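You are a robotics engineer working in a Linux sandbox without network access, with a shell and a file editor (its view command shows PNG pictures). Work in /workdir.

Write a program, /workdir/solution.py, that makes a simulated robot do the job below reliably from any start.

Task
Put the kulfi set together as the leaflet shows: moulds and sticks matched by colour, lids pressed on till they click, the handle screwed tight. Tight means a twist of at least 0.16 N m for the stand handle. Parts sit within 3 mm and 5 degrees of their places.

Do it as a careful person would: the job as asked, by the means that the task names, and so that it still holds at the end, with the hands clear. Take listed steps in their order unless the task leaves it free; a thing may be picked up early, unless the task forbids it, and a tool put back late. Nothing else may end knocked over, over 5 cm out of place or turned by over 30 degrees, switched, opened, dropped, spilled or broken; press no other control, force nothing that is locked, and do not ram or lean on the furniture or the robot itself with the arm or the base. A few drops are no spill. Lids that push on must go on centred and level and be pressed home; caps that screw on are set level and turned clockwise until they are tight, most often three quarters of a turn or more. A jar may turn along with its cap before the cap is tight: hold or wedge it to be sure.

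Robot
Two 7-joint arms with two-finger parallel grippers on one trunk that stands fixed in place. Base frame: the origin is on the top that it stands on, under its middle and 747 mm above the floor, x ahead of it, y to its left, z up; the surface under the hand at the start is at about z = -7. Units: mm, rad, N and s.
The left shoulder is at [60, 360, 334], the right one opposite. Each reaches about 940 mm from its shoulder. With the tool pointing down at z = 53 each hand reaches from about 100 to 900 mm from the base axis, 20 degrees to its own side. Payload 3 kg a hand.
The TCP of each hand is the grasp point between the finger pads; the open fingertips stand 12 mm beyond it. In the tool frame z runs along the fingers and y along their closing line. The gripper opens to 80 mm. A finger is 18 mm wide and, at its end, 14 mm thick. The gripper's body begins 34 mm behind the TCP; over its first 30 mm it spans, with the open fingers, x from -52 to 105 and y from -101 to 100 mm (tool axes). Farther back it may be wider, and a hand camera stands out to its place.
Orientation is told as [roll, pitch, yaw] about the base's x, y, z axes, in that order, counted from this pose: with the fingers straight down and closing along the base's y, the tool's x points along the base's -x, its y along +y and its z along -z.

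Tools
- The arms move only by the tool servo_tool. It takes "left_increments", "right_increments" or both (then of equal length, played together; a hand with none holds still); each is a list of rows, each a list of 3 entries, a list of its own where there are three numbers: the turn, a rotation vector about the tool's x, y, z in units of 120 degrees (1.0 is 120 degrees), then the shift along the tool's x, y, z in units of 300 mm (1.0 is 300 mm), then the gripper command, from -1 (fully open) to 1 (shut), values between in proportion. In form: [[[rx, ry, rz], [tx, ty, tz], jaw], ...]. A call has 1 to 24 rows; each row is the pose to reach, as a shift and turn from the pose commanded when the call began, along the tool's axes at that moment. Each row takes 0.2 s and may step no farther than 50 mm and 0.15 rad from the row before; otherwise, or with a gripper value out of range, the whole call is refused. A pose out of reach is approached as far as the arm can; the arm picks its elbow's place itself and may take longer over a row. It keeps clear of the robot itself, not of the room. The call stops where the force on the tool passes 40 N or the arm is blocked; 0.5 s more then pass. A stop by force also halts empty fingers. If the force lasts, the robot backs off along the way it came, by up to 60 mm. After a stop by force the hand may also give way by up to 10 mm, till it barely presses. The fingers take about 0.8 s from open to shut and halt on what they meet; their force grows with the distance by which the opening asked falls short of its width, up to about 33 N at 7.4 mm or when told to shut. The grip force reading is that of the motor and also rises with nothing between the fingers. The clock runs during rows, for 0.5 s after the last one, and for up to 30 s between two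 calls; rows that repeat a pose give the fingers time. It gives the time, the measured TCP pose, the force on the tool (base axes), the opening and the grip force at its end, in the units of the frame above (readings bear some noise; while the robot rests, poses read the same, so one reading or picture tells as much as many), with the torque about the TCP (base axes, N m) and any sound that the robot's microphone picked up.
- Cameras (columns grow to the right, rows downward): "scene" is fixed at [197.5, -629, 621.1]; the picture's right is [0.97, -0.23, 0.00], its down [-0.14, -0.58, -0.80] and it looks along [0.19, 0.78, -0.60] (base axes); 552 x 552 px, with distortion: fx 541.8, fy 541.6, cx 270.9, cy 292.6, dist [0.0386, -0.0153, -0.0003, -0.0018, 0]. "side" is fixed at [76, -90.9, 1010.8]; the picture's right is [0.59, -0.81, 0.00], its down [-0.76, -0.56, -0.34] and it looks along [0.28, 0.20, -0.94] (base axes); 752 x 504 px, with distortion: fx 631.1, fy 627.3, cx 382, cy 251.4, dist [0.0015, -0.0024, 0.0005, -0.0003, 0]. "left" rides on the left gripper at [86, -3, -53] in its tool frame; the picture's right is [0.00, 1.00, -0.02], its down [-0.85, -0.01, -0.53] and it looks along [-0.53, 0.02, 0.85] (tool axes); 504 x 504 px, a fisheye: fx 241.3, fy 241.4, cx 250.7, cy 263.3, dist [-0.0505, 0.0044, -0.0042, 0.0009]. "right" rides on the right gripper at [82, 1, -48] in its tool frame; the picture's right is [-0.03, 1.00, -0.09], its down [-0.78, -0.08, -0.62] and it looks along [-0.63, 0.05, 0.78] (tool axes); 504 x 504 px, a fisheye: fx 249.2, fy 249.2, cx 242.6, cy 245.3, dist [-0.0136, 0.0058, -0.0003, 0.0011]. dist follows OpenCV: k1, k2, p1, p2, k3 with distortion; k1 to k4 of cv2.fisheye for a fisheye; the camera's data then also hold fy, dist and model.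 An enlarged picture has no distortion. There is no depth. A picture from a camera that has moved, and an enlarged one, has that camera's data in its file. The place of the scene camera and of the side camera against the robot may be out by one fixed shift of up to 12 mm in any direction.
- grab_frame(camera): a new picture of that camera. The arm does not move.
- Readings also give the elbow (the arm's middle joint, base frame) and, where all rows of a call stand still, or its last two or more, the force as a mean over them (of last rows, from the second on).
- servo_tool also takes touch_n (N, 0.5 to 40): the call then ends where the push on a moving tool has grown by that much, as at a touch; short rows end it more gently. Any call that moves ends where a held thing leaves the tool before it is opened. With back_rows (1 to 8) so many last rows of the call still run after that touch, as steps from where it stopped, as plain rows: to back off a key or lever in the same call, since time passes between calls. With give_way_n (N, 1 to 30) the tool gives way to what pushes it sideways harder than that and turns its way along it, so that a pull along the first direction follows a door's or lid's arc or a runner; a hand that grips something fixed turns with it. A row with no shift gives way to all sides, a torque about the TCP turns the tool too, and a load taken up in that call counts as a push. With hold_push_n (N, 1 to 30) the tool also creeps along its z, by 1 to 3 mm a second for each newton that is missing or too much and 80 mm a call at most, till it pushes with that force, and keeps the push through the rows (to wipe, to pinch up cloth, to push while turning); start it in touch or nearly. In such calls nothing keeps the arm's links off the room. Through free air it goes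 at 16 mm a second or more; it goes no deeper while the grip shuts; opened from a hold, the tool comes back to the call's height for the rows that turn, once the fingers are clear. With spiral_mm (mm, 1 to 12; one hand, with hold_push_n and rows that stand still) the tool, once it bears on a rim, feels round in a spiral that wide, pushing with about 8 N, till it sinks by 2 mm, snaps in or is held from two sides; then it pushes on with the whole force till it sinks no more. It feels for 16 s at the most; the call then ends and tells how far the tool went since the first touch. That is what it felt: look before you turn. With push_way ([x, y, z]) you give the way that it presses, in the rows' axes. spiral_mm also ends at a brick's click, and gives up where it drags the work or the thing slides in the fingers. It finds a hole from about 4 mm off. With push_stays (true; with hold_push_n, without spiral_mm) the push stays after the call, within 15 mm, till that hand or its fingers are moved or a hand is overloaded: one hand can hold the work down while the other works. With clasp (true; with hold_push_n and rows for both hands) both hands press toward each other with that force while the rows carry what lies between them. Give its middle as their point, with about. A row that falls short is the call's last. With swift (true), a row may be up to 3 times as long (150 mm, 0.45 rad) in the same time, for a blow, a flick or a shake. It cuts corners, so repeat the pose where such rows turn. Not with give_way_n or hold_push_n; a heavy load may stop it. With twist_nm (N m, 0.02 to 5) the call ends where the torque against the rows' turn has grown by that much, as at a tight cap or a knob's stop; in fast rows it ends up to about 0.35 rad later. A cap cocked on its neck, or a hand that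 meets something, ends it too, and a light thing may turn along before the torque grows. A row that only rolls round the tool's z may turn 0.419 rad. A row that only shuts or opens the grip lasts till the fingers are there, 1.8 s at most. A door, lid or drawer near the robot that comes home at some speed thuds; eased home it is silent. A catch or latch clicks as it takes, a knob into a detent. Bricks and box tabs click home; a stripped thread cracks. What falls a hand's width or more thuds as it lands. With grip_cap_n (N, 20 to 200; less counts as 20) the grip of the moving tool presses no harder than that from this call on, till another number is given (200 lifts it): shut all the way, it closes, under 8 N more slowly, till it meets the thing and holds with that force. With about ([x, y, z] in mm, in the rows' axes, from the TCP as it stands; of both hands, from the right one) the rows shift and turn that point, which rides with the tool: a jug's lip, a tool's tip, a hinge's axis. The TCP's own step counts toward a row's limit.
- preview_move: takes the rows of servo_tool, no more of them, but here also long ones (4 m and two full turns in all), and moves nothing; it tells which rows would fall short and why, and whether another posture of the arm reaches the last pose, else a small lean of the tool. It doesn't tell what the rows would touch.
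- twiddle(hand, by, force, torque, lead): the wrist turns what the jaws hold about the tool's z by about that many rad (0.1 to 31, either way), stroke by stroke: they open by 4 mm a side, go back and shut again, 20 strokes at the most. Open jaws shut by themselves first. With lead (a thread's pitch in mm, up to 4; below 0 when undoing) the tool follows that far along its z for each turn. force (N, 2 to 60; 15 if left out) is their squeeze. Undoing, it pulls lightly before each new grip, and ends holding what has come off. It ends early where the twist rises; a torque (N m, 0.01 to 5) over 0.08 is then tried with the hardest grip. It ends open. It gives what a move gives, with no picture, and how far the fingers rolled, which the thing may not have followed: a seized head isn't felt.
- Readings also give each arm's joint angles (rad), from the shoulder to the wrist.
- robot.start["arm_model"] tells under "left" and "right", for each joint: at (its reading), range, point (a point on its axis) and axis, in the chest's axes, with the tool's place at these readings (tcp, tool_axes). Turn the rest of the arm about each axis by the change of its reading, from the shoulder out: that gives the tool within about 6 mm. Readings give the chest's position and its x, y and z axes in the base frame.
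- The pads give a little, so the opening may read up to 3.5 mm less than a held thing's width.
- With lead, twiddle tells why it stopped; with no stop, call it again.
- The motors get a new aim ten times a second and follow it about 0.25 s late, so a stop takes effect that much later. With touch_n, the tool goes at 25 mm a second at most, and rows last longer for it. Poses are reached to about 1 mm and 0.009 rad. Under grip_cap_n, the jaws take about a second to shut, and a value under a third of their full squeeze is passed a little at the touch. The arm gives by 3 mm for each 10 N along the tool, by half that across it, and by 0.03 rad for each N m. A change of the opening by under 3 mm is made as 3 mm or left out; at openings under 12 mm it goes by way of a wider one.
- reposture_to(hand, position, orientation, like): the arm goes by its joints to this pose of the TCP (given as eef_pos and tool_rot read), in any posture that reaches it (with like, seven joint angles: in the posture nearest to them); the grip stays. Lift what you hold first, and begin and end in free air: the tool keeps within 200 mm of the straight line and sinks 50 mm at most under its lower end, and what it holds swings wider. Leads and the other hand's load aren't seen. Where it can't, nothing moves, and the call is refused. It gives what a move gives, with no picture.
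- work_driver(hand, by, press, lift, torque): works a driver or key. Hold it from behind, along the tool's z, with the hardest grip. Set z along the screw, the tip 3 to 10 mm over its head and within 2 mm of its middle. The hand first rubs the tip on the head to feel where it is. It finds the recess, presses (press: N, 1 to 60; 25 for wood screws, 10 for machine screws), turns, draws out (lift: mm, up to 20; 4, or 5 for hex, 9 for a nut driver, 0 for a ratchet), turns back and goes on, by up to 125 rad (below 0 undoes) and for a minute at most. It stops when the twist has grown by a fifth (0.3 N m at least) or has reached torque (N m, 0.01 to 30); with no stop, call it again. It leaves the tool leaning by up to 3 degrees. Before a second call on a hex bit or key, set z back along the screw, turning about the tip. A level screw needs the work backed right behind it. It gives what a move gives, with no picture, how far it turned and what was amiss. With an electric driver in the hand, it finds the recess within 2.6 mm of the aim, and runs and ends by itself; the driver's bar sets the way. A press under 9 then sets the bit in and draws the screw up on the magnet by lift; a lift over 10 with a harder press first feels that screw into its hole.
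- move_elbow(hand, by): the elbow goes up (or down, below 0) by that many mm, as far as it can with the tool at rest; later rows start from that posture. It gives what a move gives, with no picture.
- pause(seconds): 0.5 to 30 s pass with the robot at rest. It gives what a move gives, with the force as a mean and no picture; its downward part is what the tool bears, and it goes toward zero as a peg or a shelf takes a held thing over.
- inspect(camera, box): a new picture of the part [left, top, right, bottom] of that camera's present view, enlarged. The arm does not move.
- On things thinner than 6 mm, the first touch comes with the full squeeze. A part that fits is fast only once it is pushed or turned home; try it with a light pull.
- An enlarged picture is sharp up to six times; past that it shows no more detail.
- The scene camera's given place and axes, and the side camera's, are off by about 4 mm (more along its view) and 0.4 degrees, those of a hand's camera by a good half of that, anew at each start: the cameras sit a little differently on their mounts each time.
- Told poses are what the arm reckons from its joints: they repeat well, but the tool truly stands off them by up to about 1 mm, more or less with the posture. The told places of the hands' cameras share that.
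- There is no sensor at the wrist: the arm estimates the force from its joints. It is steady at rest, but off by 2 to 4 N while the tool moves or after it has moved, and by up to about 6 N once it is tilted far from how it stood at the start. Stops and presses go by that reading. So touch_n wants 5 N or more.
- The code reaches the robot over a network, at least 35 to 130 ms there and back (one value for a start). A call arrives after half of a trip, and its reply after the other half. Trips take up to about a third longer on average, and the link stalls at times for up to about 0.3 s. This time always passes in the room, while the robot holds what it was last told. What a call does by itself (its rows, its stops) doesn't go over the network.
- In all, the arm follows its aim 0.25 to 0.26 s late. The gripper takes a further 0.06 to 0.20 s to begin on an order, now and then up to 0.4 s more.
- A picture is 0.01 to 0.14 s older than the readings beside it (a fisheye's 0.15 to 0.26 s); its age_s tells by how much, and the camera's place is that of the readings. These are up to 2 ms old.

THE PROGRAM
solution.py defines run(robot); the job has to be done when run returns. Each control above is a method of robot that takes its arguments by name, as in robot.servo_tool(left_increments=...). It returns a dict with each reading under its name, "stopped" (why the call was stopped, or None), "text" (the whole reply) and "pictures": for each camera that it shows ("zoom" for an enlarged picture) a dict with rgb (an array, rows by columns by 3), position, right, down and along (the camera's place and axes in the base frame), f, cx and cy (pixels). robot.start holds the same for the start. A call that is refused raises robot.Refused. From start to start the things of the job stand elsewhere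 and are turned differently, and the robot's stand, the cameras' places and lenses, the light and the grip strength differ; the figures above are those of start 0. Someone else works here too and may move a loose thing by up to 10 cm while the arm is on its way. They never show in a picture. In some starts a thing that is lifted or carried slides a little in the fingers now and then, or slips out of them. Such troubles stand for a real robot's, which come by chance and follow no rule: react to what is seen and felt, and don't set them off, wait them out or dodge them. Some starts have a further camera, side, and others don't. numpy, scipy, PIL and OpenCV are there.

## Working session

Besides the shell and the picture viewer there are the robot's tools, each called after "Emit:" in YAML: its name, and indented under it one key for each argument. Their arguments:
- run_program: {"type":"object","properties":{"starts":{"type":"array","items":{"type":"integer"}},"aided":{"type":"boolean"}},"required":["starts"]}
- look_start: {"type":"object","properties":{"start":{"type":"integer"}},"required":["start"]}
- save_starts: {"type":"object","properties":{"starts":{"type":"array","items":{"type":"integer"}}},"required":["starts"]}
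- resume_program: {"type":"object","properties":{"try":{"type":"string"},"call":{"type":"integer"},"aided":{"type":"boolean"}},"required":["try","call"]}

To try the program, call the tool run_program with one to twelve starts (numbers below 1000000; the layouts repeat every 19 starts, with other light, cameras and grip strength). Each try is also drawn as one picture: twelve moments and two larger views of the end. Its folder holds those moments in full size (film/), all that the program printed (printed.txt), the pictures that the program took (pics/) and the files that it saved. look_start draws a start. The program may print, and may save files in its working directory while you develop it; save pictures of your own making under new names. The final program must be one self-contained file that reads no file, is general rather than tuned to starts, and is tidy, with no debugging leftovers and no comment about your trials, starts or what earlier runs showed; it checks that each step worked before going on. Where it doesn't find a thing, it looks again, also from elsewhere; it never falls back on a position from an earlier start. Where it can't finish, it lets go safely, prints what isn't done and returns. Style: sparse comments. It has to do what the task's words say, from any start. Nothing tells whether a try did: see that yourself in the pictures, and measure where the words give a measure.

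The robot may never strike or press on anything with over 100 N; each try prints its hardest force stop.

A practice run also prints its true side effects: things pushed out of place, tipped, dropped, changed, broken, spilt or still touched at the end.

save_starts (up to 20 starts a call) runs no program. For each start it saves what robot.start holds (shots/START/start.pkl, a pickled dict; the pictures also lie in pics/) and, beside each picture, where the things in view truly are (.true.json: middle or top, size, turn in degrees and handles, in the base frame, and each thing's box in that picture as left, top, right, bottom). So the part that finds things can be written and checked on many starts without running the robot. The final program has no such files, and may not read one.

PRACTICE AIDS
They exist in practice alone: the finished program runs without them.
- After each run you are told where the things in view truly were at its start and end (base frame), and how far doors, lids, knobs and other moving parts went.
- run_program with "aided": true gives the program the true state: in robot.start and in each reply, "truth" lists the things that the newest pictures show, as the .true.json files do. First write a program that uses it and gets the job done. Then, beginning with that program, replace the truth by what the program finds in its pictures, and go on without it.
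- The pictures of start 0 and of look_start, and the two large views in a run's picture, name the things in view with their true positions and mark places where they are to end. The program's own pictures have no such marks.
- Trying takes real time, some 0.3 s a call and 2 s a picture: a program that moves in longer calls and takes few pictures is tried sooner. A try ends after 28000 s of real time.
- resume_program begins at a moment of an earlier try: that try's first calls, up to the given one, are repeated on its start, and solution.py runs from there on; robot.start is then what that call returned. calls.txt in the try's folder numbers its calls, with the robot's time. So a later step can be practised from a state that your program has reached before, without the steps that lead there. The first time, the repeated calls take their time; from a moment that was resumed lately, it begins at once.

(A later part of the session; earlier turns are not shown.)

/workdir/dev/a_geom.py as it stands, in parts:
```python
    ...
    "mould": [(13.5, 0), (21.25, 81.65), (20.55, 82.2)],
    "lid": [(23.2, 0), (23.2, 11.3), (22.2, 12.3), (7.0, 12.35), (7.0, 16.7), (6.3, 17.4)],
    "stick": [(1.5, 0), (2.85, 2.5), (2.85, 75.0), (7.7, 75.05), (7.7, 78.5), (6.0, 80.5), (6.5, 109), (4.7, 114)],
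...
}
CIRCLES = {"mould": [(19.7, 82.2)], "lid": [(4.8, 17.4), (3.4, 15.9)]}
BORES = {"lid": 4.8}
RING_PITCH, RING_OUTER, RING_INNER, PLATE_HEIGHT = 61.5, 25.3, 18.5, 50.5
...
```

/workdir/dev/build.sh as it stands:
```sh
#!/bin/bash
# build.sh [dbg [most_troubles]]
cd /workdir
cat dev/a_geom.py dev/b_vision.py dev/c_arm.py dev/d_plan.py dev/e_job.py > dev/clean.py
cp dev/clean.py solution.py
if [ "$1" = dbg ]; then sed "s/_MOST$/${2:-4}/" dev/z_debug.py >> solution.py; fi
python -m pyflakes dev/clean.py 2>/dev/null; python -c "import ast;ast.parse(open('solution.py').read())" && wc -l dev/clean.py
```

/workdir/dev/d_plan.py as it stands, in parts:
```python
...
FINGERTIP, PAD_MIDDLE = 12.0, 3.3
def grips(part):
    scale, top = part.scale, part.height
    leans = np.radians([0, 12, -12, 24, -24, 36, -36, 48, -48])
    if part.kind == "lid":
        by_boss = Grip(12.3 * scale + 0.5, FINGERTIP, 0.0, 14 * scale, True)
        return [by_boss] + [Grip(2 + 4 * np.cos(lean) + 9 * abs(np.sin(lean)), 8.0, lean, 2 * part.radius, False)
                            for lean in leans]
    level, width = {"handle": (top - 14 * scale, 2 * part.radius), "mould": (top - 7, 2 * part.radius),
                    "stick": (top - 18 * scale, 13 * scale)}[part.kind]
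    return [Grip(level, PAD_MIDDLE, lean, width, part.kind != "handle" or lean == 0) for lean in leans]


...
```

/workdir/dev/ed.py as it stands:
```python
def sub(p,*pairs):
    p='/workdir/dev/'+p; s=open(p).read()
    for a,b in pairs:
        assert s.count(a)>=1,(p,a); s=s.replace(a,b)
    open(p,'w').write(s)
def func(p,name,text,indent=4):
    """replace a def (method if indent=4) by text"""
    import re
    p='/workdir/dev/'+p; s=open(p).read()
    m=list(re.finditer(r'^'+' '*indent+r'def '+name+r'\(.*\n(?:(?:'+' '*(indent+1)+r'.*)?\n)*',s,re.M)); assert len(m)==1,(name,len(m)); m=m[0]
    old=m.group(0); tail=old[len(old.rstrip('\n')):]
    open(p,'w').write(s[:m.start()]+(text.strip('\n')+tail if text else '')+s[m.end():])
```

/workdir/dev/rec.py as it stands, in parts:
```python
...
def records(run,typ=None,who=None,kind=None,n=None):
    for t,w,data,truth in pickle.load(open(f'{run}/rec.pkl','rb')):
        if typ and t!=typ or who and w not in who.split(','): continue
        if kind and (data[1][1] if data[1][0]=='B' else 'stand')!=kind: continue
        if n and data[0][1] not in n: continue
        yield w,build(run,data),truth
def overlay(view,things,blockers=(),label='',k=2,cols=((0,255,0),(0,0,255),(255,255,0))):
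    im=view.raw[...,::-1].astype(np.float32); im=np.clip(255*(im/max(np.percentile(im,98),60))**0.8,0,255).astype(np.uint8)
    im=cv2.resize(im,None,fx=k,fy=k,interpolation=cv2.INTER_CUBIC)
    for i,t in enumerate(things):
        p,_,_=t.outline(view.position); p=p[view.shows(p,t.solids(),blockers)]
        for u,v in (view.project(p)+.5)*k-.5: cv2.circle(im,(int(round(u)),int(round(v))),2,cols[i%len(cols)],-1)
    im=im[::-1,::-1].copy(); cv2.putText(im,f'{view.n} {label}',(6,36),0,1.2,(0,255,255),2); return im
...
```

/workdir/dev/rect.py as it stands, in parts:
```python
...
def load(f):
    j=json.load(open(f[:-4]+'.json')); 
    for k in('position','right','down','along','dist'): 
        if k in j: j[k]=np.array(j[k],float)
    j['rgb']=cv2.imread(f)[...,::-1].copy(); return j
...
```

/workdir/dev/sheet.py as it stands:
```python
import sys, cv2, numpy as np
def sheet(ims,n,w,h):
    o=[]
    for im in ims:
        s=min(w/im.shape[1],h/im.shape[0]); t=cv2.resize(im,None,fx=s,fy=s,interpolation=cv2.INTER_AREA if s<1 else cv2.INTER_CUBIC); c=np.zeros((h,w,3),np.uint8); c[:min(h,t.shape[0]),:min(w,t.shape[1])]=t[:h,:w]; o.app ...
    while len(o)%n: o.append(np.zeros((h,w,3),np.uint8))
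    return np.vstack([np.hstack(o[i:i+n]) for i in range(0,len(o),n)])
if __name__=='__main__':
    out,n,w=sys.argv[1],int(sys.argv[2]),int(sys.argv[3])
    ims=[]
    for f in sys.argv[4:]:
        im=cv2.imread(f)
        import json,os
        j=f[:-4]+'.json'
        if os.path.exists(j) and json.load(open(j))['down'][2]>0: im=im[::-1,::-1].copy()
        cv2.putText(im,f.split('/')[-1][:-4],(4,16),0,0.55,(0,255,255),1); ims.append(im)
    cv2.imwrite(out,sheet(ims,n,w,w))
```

```bash
cd /workdir && sed -n '/^\[359 /,/^\[692 /p' runs/012_start5/log.txt | cut -c1-170 | grep -v spot_stand; python dev/shape.py lid runs/012_start5 runs/012_start10
```

```text
[359 577s]   fit locate pink mould q0.99 d[ 0.2 -0.3 -0.6] tilt0.0/0.0 err[-0.2 -0.  -1.4] tt0
[359 577s] PLAN white lid [262.  -41.7   3.7] az1.00 left lean0 w13.9 cost0.4/0.0 cpu0
[366 586s]   fit locate white lid q0.88 d[-0.5  4.   4.1] tilt0.0/0.0 err[-1.5  2.3  4.4] tt0
[370 592s]   fit locate white lid q0.81 d[ 0.   0.1 -2.6] tilt0.1/0.1 err[-1.5  2.4  1.7] tt0
[372 596s]   feel 6 touch left over [0.5 0.  2.2] F [0.1 0.3 1. ]
[374 598s]   width 13.1 q [0.74, 0.42, 0.27, 2.51, -0.5, 0.25, 0.3]
[378 605s]  SEAT white lid 4 q [0.39, -0.18, 0.41, 2.65, 0.12, 0.66, -0.08]
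[380 606s]   fit locate_stand stand q0.97 d[0.4 0.  0. ] yaw-0.3 err[-0.1 -0.5] tt0
[381 606s]   fit locate_held white lid q0.62 d[-0.2 -0.   1.7] tilt1.6/1.8 err[-2.2  1.7  1.8] tt0
[385 611s]   fit locate_held white lid q0.61 d[ 0.2 -0.3 -0.2] tilt0.3/0.5 err[-1.4  0.9  1.2] tt1
[386 611s]   fit locate yellow mould q0.98 d[ 0.4 -0.2 -1. ] tilt0.0/0.0 err[ 0.4 -0.6 -1.7] tt0
[388 615s]   feel 6 touch left over [-0.2 -0.7 13.7] F [0.4 0.3 2.7]
[389 618s]   feel 26 touch left over [ 0.6 -0.4 18.6] F [-0.5  1.3  1.3]
[390 621s]   !! servo_tool stopped in row 15 (left hand): the force on the tool changed by as much as was asked; the commanded pose now lies on the row's line, as far alo
[390 621s]   feel 34 touch left over [ 0.4 -0.3 12.3] F [-1.3  3.   7.7]
[394 626s]   fit locate_stand stand q0.95 d[0.3 0.2 0. ] yaw0.1 err[ 0.2 -0.3] tt0
[395 626s]   fit locate white lid q0.86 d[-2.2  1.8  2.1] tilt0.0/0.0 err[-1.8  1.7  2.2] tt0
[395 626s] PLAN white lid [322.4 -81.9   3.7] az1.00 right lean0 w13.9 cost0.4/0.0 cpu0
[407 646s]   fit locate white lid q0.96 d[ 0.1 -1.9  4.8] tilt0.0/0.0
[411 653s]   fit locate white lid q0.85 d[-0.3 -0.1 -2.8] tilt0.1/0.1
[413 657s]   feel 6 touch left over [-0.7  0.3  1.4] F [1.  0.4 0.8]
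[415 659s]   width 12.8 q [0.69, 0.32, 0.07, 2.74, -0.22, 0.09, 0.32]
[419 667s]  SEAT white lid 1 q [0.76, 0.35, 0.37, 1.98, -0.17, 0.84, 0.04]
[421 668s]   fit locate_stand stand q0.94 d[ 1.4 -0.9  0. ] yaw-0.0 err[ 1.6 -1.2] tt0
[422 668s]   fit locate_held white lid q0.81 d[0.3 0.1 2.2] tilt1.4/1.4
[426 673s]   fit locate_held white lid q0.80 d[ 0.  -0.1  0.1] tilt0.2/0.1
[427 673s]   fit locate yellow mould q0.52 d[0.1 2.7 0.2] tilt0.0/0.0 err[ 0.6  1.4 -2.5] tt6
[429 678s]   feel 6 touch left over [ 0.2  0.2 11.8] F [ 0.3 -0.8  4.6]
[430 681s]   !! servo_tool stopped in row 13 (right hand): the force on the tool changed by as much as was asked; the commanded pose now lies on the row's line, as far al
[430 681s]   feel 26 touch left over [ 0.2 -0.5 16.7] F [-2.  -6.1  2.5]
[434 686s]   fit locate_stand stand q0.93 d[-0.3  0.3  0. ] yaw0.1 err[ 1.4 -0.9] tt0
[435 686s]   fit locate white lid q0.88 d[-1.4 -2.   2.2] tilt0.0/0.0
[435 686s] PLAN white lid [ 361.7 -165.5    3.7] az1.00 right lean0 w13.9 cost0.5/0.1 cpu0
[442 695s]   fit locate white lid q0.93 d[-2.9  2.4  4.5] tilt0.0/0.0 err[-2.2 -0.1  4.8] tt0
[446 702s]   fit locate white lid q0.82 d[-0.5 -0.2 -2.6] tilt0.1/0.1 err[-2.7 -0.3  2.2] tt0
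[448 706s]   feel 6 touch left over [-0.1 -0.1  1.7] F [ 0.5 -0.8  0.5]
[450 708s]   width 13.0 q [0.49, 0.29, 0.04, 2.8, -0.21, 0.06, 0.61]
[454 716s]  SEAT white lid 0 q [0.64, 0.38, 0.39, 1.94, -0.19, 0.85, -0.04]
[456 717s]   fit locate_stand stand q0.88 d[-0.5 -0.3  0. ] yaw-0.1 err[ 0.9 -1.2] tt0
[457 717s]   fit locate_held white lid q0.86 d[ 0.2 -0.   2.2] tilt1.5/1.8 err[-0.4 -3.2  1.5] tt0
[461 722s]   fit locate_held white lid q0.85 d[-0.  -0.2  0.3] tilt0.0/0.3 err[-1.  -3.5  2.3] tt2
[462 722s]   fit locate pink mould q0.97 d[-0.6  0.4 -0.6] tilt0.0/0.0 err[ 0.6 -0.3 -1.3] tt0
[464 727s]   feel 6 touch left over [ 0.5  0.4 15.3] F [ 0.2 -0.4  1.3]
[465 730s]   feel 26 touch left over [ 0.6  0.  18.6] F [ 0.4 -1.9  3.8]
[466 733s]   feel 34 touch left over [ 1.4  2.2 19.2] F [ 0.4 -0.4  5.8]
[469 736s]   fit locate_held white lid q0.83 d[-0.  -0.1 -0.2] tilt1.3/1.6 err[-0.9 -2.9  1.8] tt3
[470 736s]   fit locate pink mould q0.98 d[ 0.   1.7 -0.5] tilt0.0/0.0 err[ 0.2  0.  -1.3] tt0
[472 740s]   feel 6 touch left over [ 0.5  1.4 15.2] F [-1.4  0.1  1.4]
[473 743s]   feel 26 touch left over [ 0.9  1.5 19. ] F [-1.5 -0.1  3. ]
[474 746s]   feel 34 touch left over [ 1.1  1.9 18.9] F [-0.8  0.1  3.9]
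[477 749s]   fit locate_held white lid q0.82 d[-0.  -0.1 -0.1] tilt0.5/0.7 err[-0.3 -3.2  1.9] tt2
[478 749s]   fit locate pink mould q0.97 d[ 0.6  1.7 -0.6] tilt0.0/0.0 err[ 0.8 -0.  -1.3] tt0
[480 753s]   feel 6 touch left over [ 0.5  1.1 15.1] F [0.2 0.4 1.9]
[481 756s]   feel 26 touch left over [ 0.8  1.  18.8] F [0.8 0.3 3.2]
[482 759s]   feel 34 touch left over [ 1.7  1.7 19.2] F [-0.8 -0.5  4.4]
[483 761s] TROUBLE the white lid does not go in
[517 797s] SURVEY 6 views 9 of 9 stand [342.8 121.8  -0.4] | wl242,-150 wl246,-226 wl354,-231 ps437,-49 ps437,-128 ys434,-213 ys435,-87 gs438,-173 gs436,-255
[524 815s]  SEAT white lid 5 q [0.61, 0.26, 0.34, 2.12, -0.12, 0.78, 0.88]
[526 816s]   fit locate_stand stand q0.92 d[1.  0.5 0. ] yaw-0.2 err[-0.2 -0.8] tt0
[527 816s]   fit locate_held white lid q0.85 d[-0.3 -0.1  0.1] tilt0.1/0.4 err[-2.5 -1.   2.1] tt1
[531 821s]   fit locate_held white lid q0.81 d[ 0.2  0.  -0.1] tilt0.2/0.3 err[-2.6 -0.3  1.7] tt1
[532 821s]   fit locate green mould q0.96 d[ 0.3  0.3 -0.5] tilt0.0/0.0 err[ 0.5  0.1 -1.3] tt0
[534 825s]   feel 6 touch left over [-0.  -0.6 15.3] F [ 0.5 -0.4  2.1]
[535 828s]   feel 26 touch left over [ 0.4  0.8 19.1] F [ 0.9 -0.9  3.8]
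[536 831s]   feel 34 touch left over [ 0.4  0.4 18.7] F [ 2.  -0.3  5. ]
[539 834s]   fit locate_held white lid q0.78 d[ 0.1  0.  -0. ] tilt0.2/0.2 err[-2.5 -0.4  2.3] tt2
[540 834s]   fit locate green mould q0.96 d[ 1.4  1.2 -0.5] tilt0.0/0.0 err[ 0.5 -0.1 -1.2] tt0
[542 838s]   feel 6 touch left over [ 0.4  0.3 15.1] F [0.9 0.7 2.3]
[543 840s]   feel 26 touch left over [ 0.8  1.1 19. ] F [0.9 0.2 3.9]
[544 844s]   feel 34 touch left over [ 1.2  1.5 19. ] F [ 1.3 -0.4  5.4]
[547 846s]   fit locate_held white lid q0.74 d[ 0.2  0.  -0.3] tilt0.4/0.5 err[-1.9 -0.5  2.1] tt2
[548 846s]   fit locate green mould q0.95 d[ 1.5  1.3 -0.6] tilt0.0/0.0 err[ 0.6 -0.  -1.3] tt0
[550 850s]   feel 6 touch left over [-0.1  1.  15. ] F [ 0.6 -0.4  1.8]
[551 853s]   feel 26 touch left over [ 0.9  1.5 18.9] F [ 1.7 -1.1  3.3]
[552 857s]   feel 34 touch left over [ 0.8  0.9 18.9] F [ 0.8 -1.   5.2]
[553 858s] TROUBLE the white lid does not go in
[586 891s] SURVEY 6 views 9 of 9 stand [342.8 121.9  -0.5] | wl242,-150 wl246,-226 wl354,-233 ps437,-47 ps437,-129 ys435,-213 ys435,-87 gs438,-172 gs436,-254
[593 909s]  SEAT white lid 2 q [0.66, 0.21, 0.5, 2.2, -0.15, 0.76, -0.97]
[595 910s]   fit locate_stand stand q0.89 d[1.5 1.  0. ] yaw0.0 err[ 0.3 -0.1] tt0
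[596 910s]   fit locate_held white lid q0.68 d[ 0.1 -0.1 -0. ] tilt0.4/0.9 err[ 2.  -3.1  1.3] tt2
[600 915s]   fit locate_held white lid q0.75 d[ 0.1 -0.   0.1] tilt0.3/0.2 err[ 2.7 -2.2  1.4] tt2
[601 915s]   fit locate green mould q0.95 d[-0.2  0.6 -0.5] tilt0.0/0.0 err[-0.2 -0.3 -1.3] tt0
[603 919s]   feel 6 touch left over [ 0.7  0.2 15. ] F [-0.6 -0.3  1.2]
[604 922s]   feel 26 touch left over [ 0.8  0.5 18.7] F [ 0.5 -0.9  4. ]
[605 925s]   feel 34 touch left over [ 1.6  1.6 19.1] F [-0.6 -0.8  6.1]
[608 928s]   fit locate_held white lid q0.68 d[-0.   0.  -0.2] tilt0.8/1.5 err[ 1.9 -2.7  1.4] tt3
[609 928s]   fit locate green mould q0.97 d[-0.3  0.7 -0.6] tilt0.0/0.0 err[ 0.6 -0.1 -1.4] tt0
[611 932s]   feel 6 touch left over [ 0.6  1.1 15. ] F [1.3 0.2 1.3]
[612 934s]   feel 26 touch left over [ 0.9  1.1 18.9] F [ 2.5 -0.6  4. ]
[613 938s]   feel 34 touch left over [ 1.4  2.3 19. ] F [ 0.1 -1.7  5. ]
[616 940s]   fit locate_held white lid q0.66 d[-0.2  0.1 -0.2] tilt0.2/0.7 err[ 2.4 -2.7  1.5] tt2
[617 940s]   fit locate green mould q0.97 d[-0.2  1.1 -0.6] tilt0.0/0.0 err[-0.2  0.2 -1.4] tt0
[619 944s]   feel 6 touch left over [ 1.4  1.  14.6] F [ 0.5 -1.1  2.7]
[620 947s]   feel 26 touch left over [ 0.6  1.4 18.8] F [-0.6 -1.2  4.5]
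[621 951s]   feel 34 touch left over [ 1.   1.7 19.1] F [0.4 0.3 8. ]
[622 952s] TROUBLE the white lid does not go in
[656 990s] SURVEY 6 views 9 of 9 stand [342.7 122.3  -0.5] | wl242,-150 wl246,-226 wl354,-233 ps437,-49 ps436,-128 ys434,-213 ys435,-87 gs438,-172 gs436,-255
[663 1010s]  SEAT white lid 3 q [0.71, 0.06, 0.37, 2.37, -0.03, 0.71, -2.17]
[665 1011s]   fit locate_stand stand q0.88 d[1.9 1.1 0. ] yaw-0.0 err[0.6 0.4] tt0
[666 1011s]   fit locate_held white lid q0.78 d[-0.1  0.  -0.1] tilt0.4/0.7 err[3.  0.4 1.8] tt3
[670 1016s]   fit locate_held white lid q0.72 d[-0.2 -0.1 -0.1] tilt0.2/0.1 err[2.8 0.  1.6] tt2
[671 1016s]   fit locate pink mould q0.62 d[-3.4 -3.4  0.5] tilt0.0/0.0 err[-1.2 -2.4 -2.4] tt6
[673 1020s]   feel 6 touch left over [ 0.8  0.5 18.1] F [ 0.9  0.8 -0.7]
[676 1022s]   fit locate_held white lid q0.70 d[-0.1 -0.  -0.1] tilt0.3/0.5 err[ 2.4 -0.1  1.9] tt3
[677 1022s]   fit locate pink mould q0.62 d[-3.  -3.5  0.3] tilt0.0/0.0 err[-1.9 -2.5 -2.6] tt6
[679 1027s]   feel 6 touch left over [-0.1  0.5 11.4] F [ 0.7 -0.4  0.6]
[680 1030s]   !! servo_tool stopped in row 12 (right hand): the force on the tool changed by as much as was asked; the commanded pose now lies on the row's line, as far a
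[680 1030s]   feel 26 touch left over [ 1.2  1.2 16.2] F [ 2.9 -0.4 -0.2]
[684 1034s]   fit locate_stand stand q0.93 d[-0.1 -0.1  0. ] yaw0.1 err[0.5 0.3] tt0
[685 1034s]   fit locate white lid q0.88 d[ 2.5 -0.2  2.5] tilt0.0/0.0 err[ 3.7 -0.4  2.4] tt0
[685 1034s] PLAN white lid [ 353.9 -232.6    3.5] az1.00 left lean0 w13.9 cost0.5/0.1 cpu0
[692 1055s]   !! servo_tool None ['left hand out of reach, approached as far as the arm can: row 15 (row 15: the arm would meet the other arm; short by 24.0 mm and 0.017 
58 views 37
[23.2  0. ] -> [24.02  0.  ] +- [0.03 0.  ] support 0.97 of 1431
[23.2 11.3] -> [24.01 10.44] +- [0.02 0.03] support 0.98 of 1984
[22.2 12.3] -> [22.83 11.62] +- [0.02 0.03] support 0.98 of 2128
[ 7.   12.35] -> [ 7.21 12.03] +- [0.03 0.06] support 0.86 of 506
[ 7.  16.7] -> [ 7.22 16.88] +- [0.02 0.04] support 0.91 of 853
[ 6.3 17.4] -> [ 6.7  17.38] +- [0.02 0.02] support 0.93 of 918
[ 4.8 17.4] -> [ 4.96 17.36] +- [0.02 0.03] support 0.91 of 872
[ 3.4 15.9] -> [ 3.47 15.92] +- [0.02 0.04] support 0.81 of 604
runs/012_start5 23 [ 0.28 -0.28 -0.12] [0.38 0.37 0.28]
runs/012_start10 14 [ 0.27 -0.39 -0.36] [0.42 0.5  0.36]
```

View /workdir/runs/012_start5/film.png

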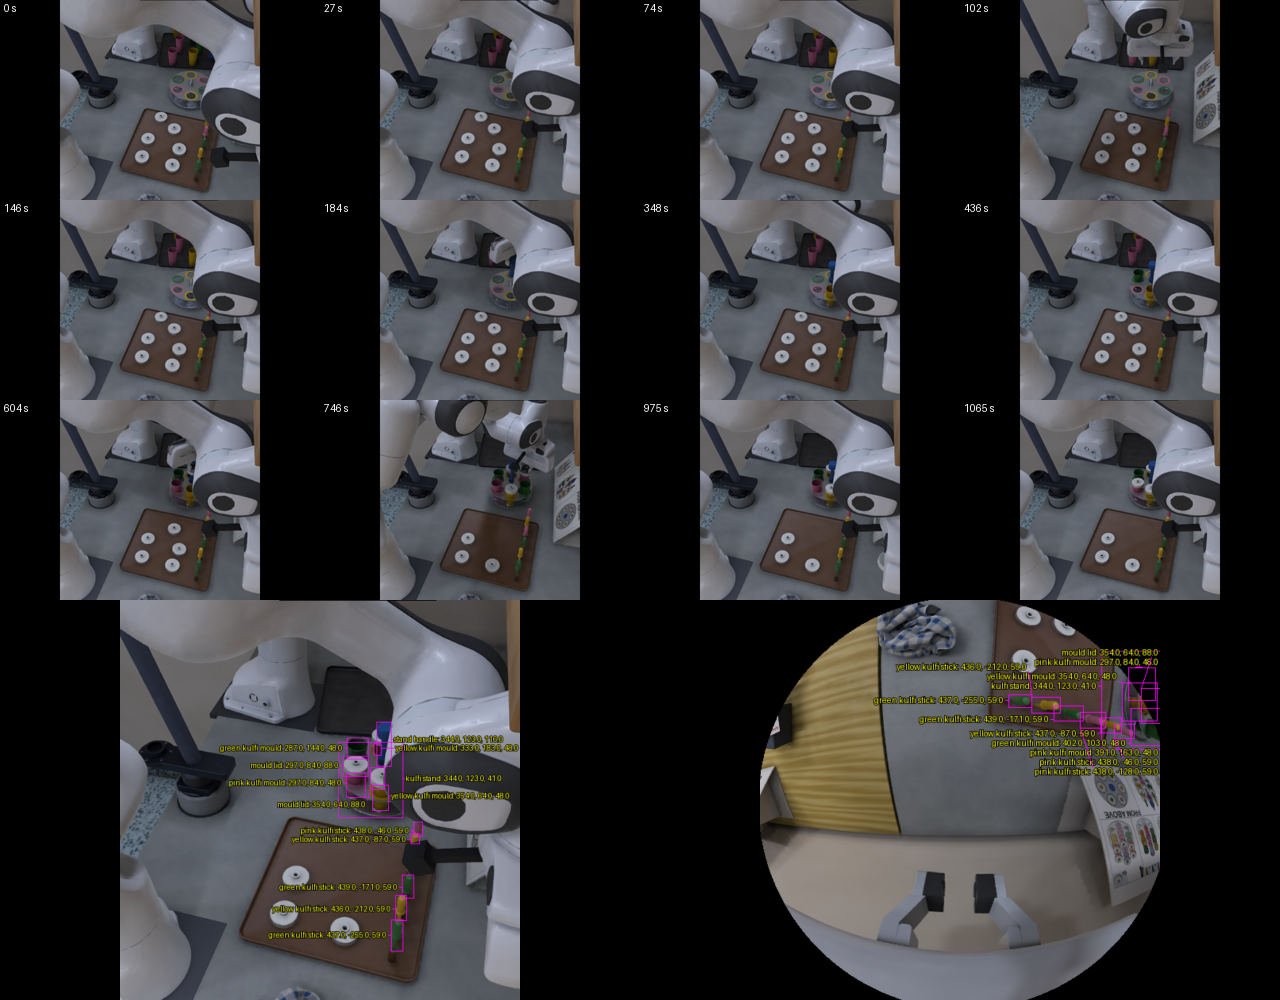

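```bash
cd /workdir && cat > dev/tr.py <<'E'
# tr.py run namepart : truth history (changes only)
import sys,pickle,numpy as np
last={}
for t,w,data,truth in pickle.load(open(f'{sys.argv[1]}/rec.pkl','rb')):
    n=data[0][1] if t=='fit' else None
    for x in truth or []:
        if sys.argv[2] in x['name']:
            c=np.array(x['centre']); L=last.setdefault(x['name'],[])
            m=[e for e in L if np.linalg.norm(e[0]-c)<8]
            if m and np.linalg.norm(m[0][0]-c)<float(sys.argv[3] if len(sys.argv)>3 else .7) and m[0][1]==x['tilt']: continue
            if m: m[0][:]=c,x['tilt']
            else: L.append([c,x['tilt']])
            if c[2]<float(sys.argv[4] if len(sys.argv)>4 else 70): print(n,w,x['name'],np.round(c,1),x['tilt'])
E
python dev/tr.py runs/012_start5 "kulfi mould"; cat runs/012_start5/printed.txt | cut -c1-300 | tail -20; sed -n '/^\[277 /,/^\[359 /p' runs/012_start5/log.txt | cut -c1-170
```

```text
5 spot_stand yellow kulfi mould [200. 494.  44.] 0
5 spot_stand green kulfi mould [333. 401.  44.] 0
5 spot_stand pink kulfi mould [236. 395.  44.] 0
5 spot_stand yellow kulfi mould [317. 308.  44.] 0
5 spot_stand green kulfi mould [289. 470.  44.] 0
5 spot_stand pink kulfi mould [226. 287.  44.] 0
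191 locate_stand yellow kulfi mould [354.  63.  48.] 0
224 locate_stand green kulfi mould [400. 102.  48.] 0
257 locate_stand green kulfi mould [286. 144.  48.] 0
291 locate_stand yellow kulfi mould [333. 183.  50.] 6
324 locate_stand pink kulfi mould [296.  82.  50.] 5
358 locate_stand pink kulfi mould [389. 162.  48.] 0
394 locate_stand pink kulfi mould [296.  82.  50.] 6
434 locate_stand yellow kulfi mould [332. 182.  48.] 0
469 locate_held green kulfi mould [401. 102.  48.] 0
469 locate_held pink kulfi mould [390. 163.  48.] 0
477 locate_held green kulfi mould [287. 144.  48.] 0
488 spot_stand yellow kulfi mould [332. 183.  48.] 0
539 locate_held green kulfi mould [402. 103.  48.] 0
608 locate_held yellow kulfi mould [354.  64.  48.] 0
608 locate_held green kulfi mould [286. 144.  48.] 0
608 locate_held pink kulfi mould [296.  83.  50.] 6
616 locate_held green kulfi mould [287. 144.  48.] 0
628 spot_stand yellow kulfi mould [333. 183.  48.] 0
628 spot_stand pink kulfi mould [391. 163.  48.] 0
676 locate_held pink kulfi mould [297.  83.  50.] 6
684 locate_stand pink kulfi mould [297.  84.  48.] 0
Looking again: the white lid does not go in.
Looking again: the white lid does not go in.
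Looking again: the white lid does not go in.
Looking again: the left arm fell short.
calls 696 time 1065.2
[277 456s]  SEAT yellow mould 1 q [0.05, -0.34, 0.13, 2.7, 0.78, 1.36, 0.67]
[279 457s]   fit locate_stand stand q0.94 d[-0.2 -2.   0. ] yaw-0.3 err[ 0.5 -2. ] tt0
[280 457s]   fit locate_held yellow mould q0.88 d[ 0.6  0.4 -0.3] tilt1.5/1.1 err[-0.3  0.3 -2.3] tt1
[284 464s]   fit locate_held yellow mould q0.89 d[ 0.4  0.5 -0.1] tilt1.0/1.1 err[ 0.6  1.5 -2. ] tt2
[285 464s]   fit locate_stand stand q0.85 d[-0.7  1.2  0. ] yaw0.2 err[-0.2 -0.8] tt0
[287 470s]   feel 6 touch left over [0.2 0.5 7.1] F [-1.3 -0.3  0. ]
[291 474s]   fit locate_stand stand q0.93 d[-0.1 -0.5  0. ] yaw0.1 err[-0.4 -1.3] tt0
[292 474s]   fit locate yellow mould q0.89 d[2.1 5.  1.4] tilt0.0/0.0 err[ 0.6  3.6 -1.3] tt6
[292 474s] PLAN pink mould [225.3 286.9   3.7] az1.00 left lean48 w42.1 cost6.2/0.8 cpu1
[299 484s]   fit locate pink mould q1.00 d[ 0.7  0.9 -1.5] tilt0.0/0.0 err[-0.1  0.8 -1.1] tt0
[303 488s]   fit locate pink mould q0.96 d[ 0.1 -0.1  0.3] tilt0.0/0.0 err[ 0.   0.7 -0.8] tt0
[305 492s]   feel 8 free left over [ 0.   0.1 -0.2] F [ 2.   2.4 -0.3]
[306 494s]   width 38.9 q [0.16, 0.11, 0.23, 2.82, -0.02, 1.06, 0.03]
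[310 506s]  SEAT pink mould 3 q [0.56, -0.1, 0.59, 2.43, -0.52, 1.45, -0.58]
[312 507s]   fit locate_stand stand q0.96 d[ 0.9  2.  -0. ] yaw0.1 err[0.6 0.7] tt0
[313 507s]   fit locate_held pink mould q0.88 d[-0.3 -0.4 -0.8] tilt1.2/1.5 err[-0.8 -0.9 -1.2] tt0
[317 514s]   fit locate_held pink mould q0.90 d[-0.  -0.9 -0.7] tilt1.4/1.4 err[-0.9 -2.  -1.7] tt1
[318 514s]   fit locate_stand stand q0.94 d[-0.2 -0.5  0. ] yaw-0.2 err[0.4 0.2] tt0
[320 520s]   feel 6 touch left over [0.2 0.  6.7] F [1.8 0.7 1.8]
[324 524s]   fit locate_stand stand q0.98 d[0.  0.4 0. ] yaw0.1 err[0.4 0.5] tt0
[325 524s]   fit locate pink mould q0.99 d[-3.6 -4.3  0.3] tilt0.1/0.1 err[-2.4 -2.3 -2.4] tt5
[325 524s] PLAN pink mould [234.2 394.5   3.7] az1.00 left lean36 w42.1 cost7.0/1.6 cpu3
[333 539s]   fit locate pink mould q0.99 d[ 1.2  0.4 -1.5] tilt0.0/0.0 err[-0.6 -0.  -1.1] tt0
[337 542s]   fit locate pink mould q0.99 d[-0.  -0.1  0.2] tilt0.0/0.0 err[-0.6 -0.1 -0.9] tt0
[339 545s]   feel 8 free left over [-0.  -0.3  0.4] F [0.9 1.4 1.2]
[340 547s]   width 38.9 q [-0.1, -0.06, -0.08, 2.97, -0.04, 0.86, -0.01]
[344 558s]  SEAT pink mould 0 q [0.27, 0.0, 0.3, 2.24, -0.05, 1.52, -0.07]
[346 559s]   fit locate_stand stand q0.89 d[-1.1 -0.9  0. ] yaw0.2 err[-0.6 -0.3] tt0
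[347 559s]   fit locate_held pink mould q0.92 d[ 0.   0.3 -0.6] tilt0.2/0.2 err[ 0.5  0.6 -1.4] tt0
[351 566s]   fit locate_held pink mould q0.92 d[-0.1 -0.1 -0.3] tilt0.3/0.4 err[ 0.4  0.5 -1.1] tt0
[352 566s]   fit locate_stand stand q0.86 d[ 0.4 -0.   0. ] yaw-0.2 err[-0.2 -0.3] tt0
[354 573s]   feel 6 touch left over [ 0.5 -0.3  3.7] F [2.1 0.5 0.6]
[358 577s]   fit locate_stand stand q0.94 d[-0.3 -0.1  0. ] yaw0.1 err[-0.6 -0.5] tt0
[359 577s]   fit locate pink mould q0.99 d[ 0.2 -0.3 -0.6] tilt0.0/0.0 err[-0.2 -0.  -1.4] tt0
```

```bash
cd /workdir && python - <<'E'
import sys; sys.path.insert(0,'dev')
from ed import *
sub('a_geom.py',('[(23.2, 0), (23.2, 11.3), (22.2, 12.3), (7.0, 12.35), (7.0, 16.7), (6.3, 17.4)]','[(24.05, 0), (24.05, 10.45), (22.85, 11.65), (7.2, 11.9), (7.2, 16.9), (6.7, 17.4)]'),('[(4.8, 17.4), (3.4, 15.9)]','[(4.95, 17.4), (3.45, 15.9)]'),('{"lid": 4.8}','{"lid": 4.95}'))
sub('d_plan.py',('12.3 * scale + 0.5, FINGERTIP, 0.0, 14 * scale','11.8 * scale + 0.5, FINGERTIP, 0.0, 14.4 * scale'))
E
dev/build.sh dbg 4; python dev/rec.py runs/012_start5 280,284,317,351,461,462; for s in 0 2 5 10 12 17; do grep CALIB runs/012_start$s/log.txt | cut -c1-60; python - <<E
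import pickle
r=pickle.load(open('runs/012_start$s/rec.pkl','rb'))
seen={}
for t,w,d,T in r:
    for x in T or []: seen[x['name'].split()[-1]]=x['size']
print({k:v for k,v in seen.items() if k in('stand','mould','lid','stick','handle')})
E
awk '/SEAT .* mould/{m=1} /SEAT .* (lid|handle)|STAGE|PLAN/{m=0} /PLAN/{l=$(NF-3)} m&&/feel 6/{printf "%s %s | ", l, $0}' runs/012_start$s/log.txt | sed 's/feel 6 touch left over//g; s/F \[[^]]*\]//g; s/  */ /g'; echo; done
```

```text
1268 dev/clean.py
[93 122s] CALIB [299.7 173.3  -7. ] dia178.3 yaw14.0 [ 0.7 -
{'stand': [178.0, 178.0, 84.0], 'mould': [43.0, 43.0, 82.0], 'stick': [15.0, 15.0, 114.0], 'handle': [33.0, 33.0, 92.0], 'lid': [48.0, 47.0, 17.0]}
lean12 [224 427s] [ 0.6 -0.1 3.5] | lean12 [256 472s] [0.7 0.7 3.4] | lean24 [289 522s] [-0.4 -0.8 3.5] | lean36 [323 570s] [0.2 0.4 3.3] | lean-24 [361 633s] [-1.4 0.9 4.8] | lean-36 [450 774s] [-0.1 -0.6 13.7] | lean-36 [456 782s] [-0.7 -0.5 14. ] | lean-36 [462 790s] [-0.5 -0.6 10.6] | lean-36 [516 877s] [-0.8 -0.5 10.8] | lean-36 [522 886s] [-0.9 -0.6 11. ] | lean-36 [528 894s] [-0.5 -0.6 16.7] | lean-36 [582 981s] [-0.2 -0.9 13.5] | lean-36 [588 988s] [-0.3 -0.7 16. ] | lean-36 [594 996s] [-0.3 -0.6 14.1] | 
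[95 131s] CALIB [389.5 212.   -0.6] dia198.3 yaw50.5 [-0.7  
{'stand': [197.0, 197.0, 93.0], 'mould': [47.0, 47.0, 91.0], 'stick': [17.0, 17.0, 126.0], 'handle': [36.0, 36.0, 102.0], 'lid': [54.0, 52.0, 19.0]}
lean0 [188 339s] [ 0.1 -0.7 4.8] | lean12 [221 386s] [0.3 0.3 4.5] | lean12 [255 440s] [-0.1 -0.5 4.5] | lean0 [288 492s] [0.4 0. 4.7] | lean24 [321 537s] [-0.1 0.1 4.7] | 
[94 125s] CALIB [344.1 122.3  -0.3] dia176.2 yaw41.3 [-2.3  
{'stand': [175.0, 175.0, 83.0], 'mould': [42.0, 42.0, 81.0], 'stick': [15.0, 15.0, 112.0], 'handle': [32.0, 32.0, 91.0], 'lid': [48.0, 46.0, 17.0]}
lean24 [187 326s] [ 1.2 -0.3 2.6] | lean24 [220 371s] [0.6 0.3 3. ] | lean24 [253 420s] [0. 0.1 3.7] | lean48 [287 470s] [0.2 0.5 7.1] | lean48 [320 520s] [0.2 0. 6.7] | lean36 [354 573s] [ 0.5 -0.3 3.7] | 
[95 130s] CALIB [319.2 205.3  -4.9] dia199.0 yaw20.4 [ 2.8 -
{'stand': [198.0, 198.0, 94.0], 'mould': [47.0, 47.0, 92.0], 'stick': [17.0, 17.0, 127.0], 'handle': [37.0, 37.0, 102.0], 'lid': [54.0, 52.0, 19.0]}
lean12 [227 431s] [ 0.2 -0.3 4.6] | lean12 [259 480s] [ 0.6 -0.1 4.6] | lean36 [293 533s] [-0.2 0.1 4.3] | lean-24 [379 659s] [-0.2 -0.2 4.5] | lean48 [413 713s] [ 0.2 -0.2 4.3] | lean48 [447 766s] [0.2 0. 4.2] | 
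[93 132s] CALIB [387.1 129.7  -6.5] dia172.0 yaw31.4 [ 2.  -
{'stand': [171.0, 171.0, 81.0], 'mould': [41.0, 41.0, 79.0], 'stick': [15.0, 15.0, 110.0], 'handle': [32.0, 32.0, 88.0], 'lid': [47.0, 45.0, 17.0]}
lean12 [195 392s] [-0. -0.4 3.6] | lean12 [357 618s] [0.3 0.4 4.1] | lean12 [389 665s] [-0.3 1. 3.6] | 
[95 127s] CALIB [ 303.9 -117.5   -6.9] dia176.8 yaw15.1 [-0.
{'stand': [176.0, 176.0, 83.0], 'mould': [42.0, 42.0, 81.0], 'stick': [15.0, 15.0, 113.0], 'handle': [33.0, 33.0, 91.0], 'lid': [48.0, 47.0, 17.0]}
lean12 [191 342s] [0.1 0.8 3.3] | lean12 [224 390s] [ 0.4 -0.2 2.8] | lean12 [256 434s] [ 0.7 -0.1 4.4] | lean-12 [294 495s] [-0.1 -1.4 4.1] | lean-24 [326 540s] [-1. 0.8 18.5] | lean-24 [332 547s] [-0.6 0.1 19.2] | lean-24 [338 556s] [-1.3 0.9 7.2] | 
```

View /workdir/my/a.png

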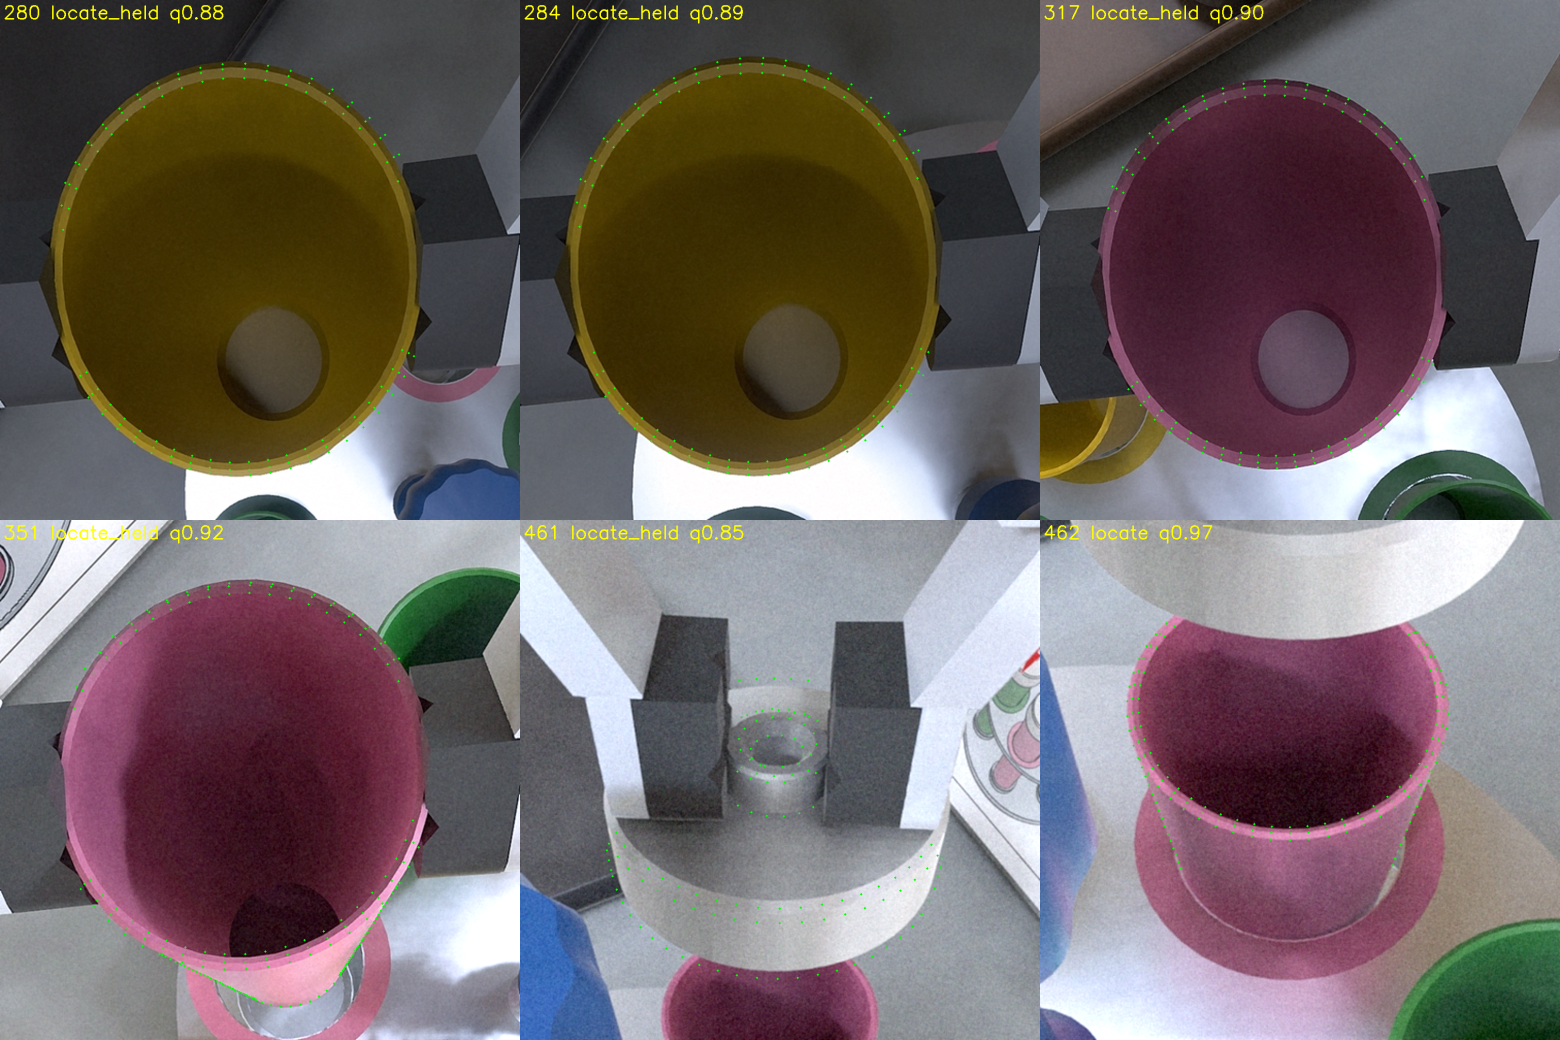

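```bash
cd /workdir && grep -n -B8 -A2 -m1 TROUBLE runs/012_start2/log.txt | cut -c1-230; python dev/tr.py runs/012_start2 "kulfi mould" 3 45; grep -n -B6 -A1 -m1 TROUBLE runs/012_start12/log.txt | cut -c1-230;  python dev/tr.py runs/012_start12 "kulfi mould" 3 40; sed -n '336,346p' runs/012_start2/calls.txt | cut -c1-200;  grep -n -B7 -A1 -m1 TROUBLE runs/012_start0/log.txt | cut -c1-230; ls runs/012_start0/pics | sed -n 1,12p
```

```text
113-[325 541s]   fit locate_stand stand q0.92 d[ 0.1 -0.3  0. ] yaw-0.1 err[ 1.  -0.5] tt0
114-[326 541s]   fit locate yellow mould q0.99 d[-0.   0.6 -0.6] tilt0.0/0.0 err[ 0.9  0.3 -0.5] tt0
115-[326 541s] PLAN green mould [310.  484.    3.4] az1.00 left lean36 w47.4 cost5.8/0.6 cpu0
116-[333 550s]   fit locate green mould q0.96 d[ 0.3  0.6 -1.8] tilt0.1/0.1 err[ 0.3  0.5 -0.5] tt0
117-[337 553s]   fit locate green mould q0.97 d[-0.2  0.2  0.1] tilt0.1/0.2 err[ 0.2  0.7 -0.5] tt0
118-[339 556s]   feel 8 free left over [-0.3  0.3  0.1] F [-2.6  0.3  0. ]
119-[340 558s]   width 45.6 q [-0.29, 0.12, -0.19, 2.66, 0.06, 0.99, -0.01]
120-[342 564s]   !! servo_tool stopped in row 7 (left hand): the held thing left the tool; the commanded pose is now the measured one ['heard: thud']
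121:[342 564s] TROUBLE the green mould slipped out of the fingers
122-[376 601s]   fit spot_stand stand q0.96 d[-0.6  1.2 -0. ] yaw0.1 err[ 0.4 -1.3] tt0
123-[376 601s]   fit spot_stand stand q0.96 d[-0.9  1.1  0. ] yaw-0.2 err[ 0.1 -1.4] tt0
348 spot_stand green kulfi mould [264. 551.  22.] 85
61-[195 392s]   feel 6 touch left over [-0.  -0.4  3.6] F [ 1.3 -2.7 -0.8]
62-[199 396s]   fit locate_stand stand q0.97 d[-0.3  0.1 -0. ] yaw-0.0 err[-0.4  0.1] tt0
63-[200 396s]   fit locate yellow mould q0.96 d[ 0.7  0.2 -0.4] tilt0.0/0.0 err[ 0.3  0.2 -0.6] tt0
64-[200 396s] PLAN yellow mould [371.6 -30.5  -2.7] az1.00 right lean12 w41.1 cost0.5/0.2 cpu2
65-[211 416s]   fit locate yellow mould q0.99 d[ 0.6  1.8 -0.9] tilt0.1/0.1 err[ 1.2  0.3 -0.9] tt0
66-[215 421s]   fit locate yellow mould q0.08 d[-0.3  0.5  0. ] tilt0.1/0.1
67:[215 421s] TROUBLE the yellow mould is not where it was
68-[250 462s]   fit spot_stand stand q0.99 d[-0.8 -0.  -0.2] yaw0.1 err[ 0.7 -0.8] tt0
5 spot_stand yellow kulfi mould [371. -29.  37.] 0
5 spot_stand green kulfi mould [ 368. -218.   37.] 0
5 spot_stand pink kulfi mould [ 276. -210.   37.] 0
5 spot_stand yellow kulfi mould [289. -37.  37.] 0
5 spot_stand green kulfi mould [ 345. -136.   37.] 0
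5 spot_stand pink kulfi mould [ 283. -136.   37.] 0
215 locate yellow kulfi mould [387. -80.  14.] 85
336 553.0 s pause
337 553.0 s inspect
338 553.9 s servo_tool
339 556.5 s servo_tool
340 558.1 s servo_tool
341 559.7 s servo_tool
342 564.5 s servo_tool
343 565.3 s servo_tool
344 568.4 s servo_tool
345 569.2 s servo_tool
346 571.0 s servo_tool
123-[365 637s]   fit locate_stand stand q0.96 d[-0.  -0.2  0. ] yaw-0.0 err[-1.   0.9] tt0
124-[366 637s]   fit locate yellow mould q0.87 d[-0.8 -0.5 -0.4] tilt0.1/0.1 err[-1.5  1.  -0.4] tt0
125-[366 637s] PLAN green mould [360.5 348.8  -3.2] az1.00 right lean36 w42.6 cost8.1/1.5 cpu3
126-[374 652s]   fit locate green mould q0.98 d[-0.2  0.3 -1.7] tilt0.0/0.0 err[-0.7  1.1 -1.7] tt0
127-[378 658s]   fit locate green mould q0.98 d[-0.  -0.   0.1] tilt0.1/0.1 err[-0.7  1.1 -1.6] tt0
128-[380 660s]   !! servo_tool stopped in row 1 (right hand): the arm was blocked (forearm on something outside); the commanded pose is now the measured one []
129-[380 660s]   feel 8 touch left over [ 0.   2.4 31.6] F [ 0.2 -0.9 -0.5]
130:[380 660s] TROUBLE the hand met something beside the green mould
131-[417 708s]   fit spot_stand stand q0.95 d[-0.4 -0.9 -0.1] yaw0.2 err[-0.4  0.9] tt0
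000_left.json
000_left.png
000_right.json
000_right.png
000_scene.json
000_scene.png
000_side.json
000_side.png
006_left.json
006_left.png
011_right.json
011_right.png
```

```bash
cd /workdir && python - <<'E'
import sys; sys.path.insert(0,'dev')
from rec import *
ims=[]
for run,ns in (('runs/012_start12',[211,215]),('runs/012_start2',[348,354])):
    for w,(v,thing,moves,bl,pivot,out,q),truth in records(run,'fit',n=ns): ims.append(overlay(v,[],bl,''))
ims.append(cv2.imread('runs/012_start0/film/09_676s.png')); ims.append(cv2.imread('runs/012_start0/pics/000_side.png'))
cv2.imwrite('my/a.png',sheet(ims,3,500,500))
E
sed -n '376,384p' runs/012_start0/calls.txt;  sed -n '211,216p' runs/012_start12/calls.txt
```

```text
376 656.5 s servo_tool
377 657.7 s pause
378 657.8 s inspect
379 658.6 s servo_tool
380 659.8 s servo_tool
381 661.6 s servo_tool
382 666.7 s servo_tool
383 671.7 s servo_tool
384 674.3 s servo_tool
211 416.7 s inspect
212 417.6 s servo_tool
213 420.2 s servo_tool
214 421.4 s pause
215 421.6 s inspect
216 423.1 s servo_tool
```

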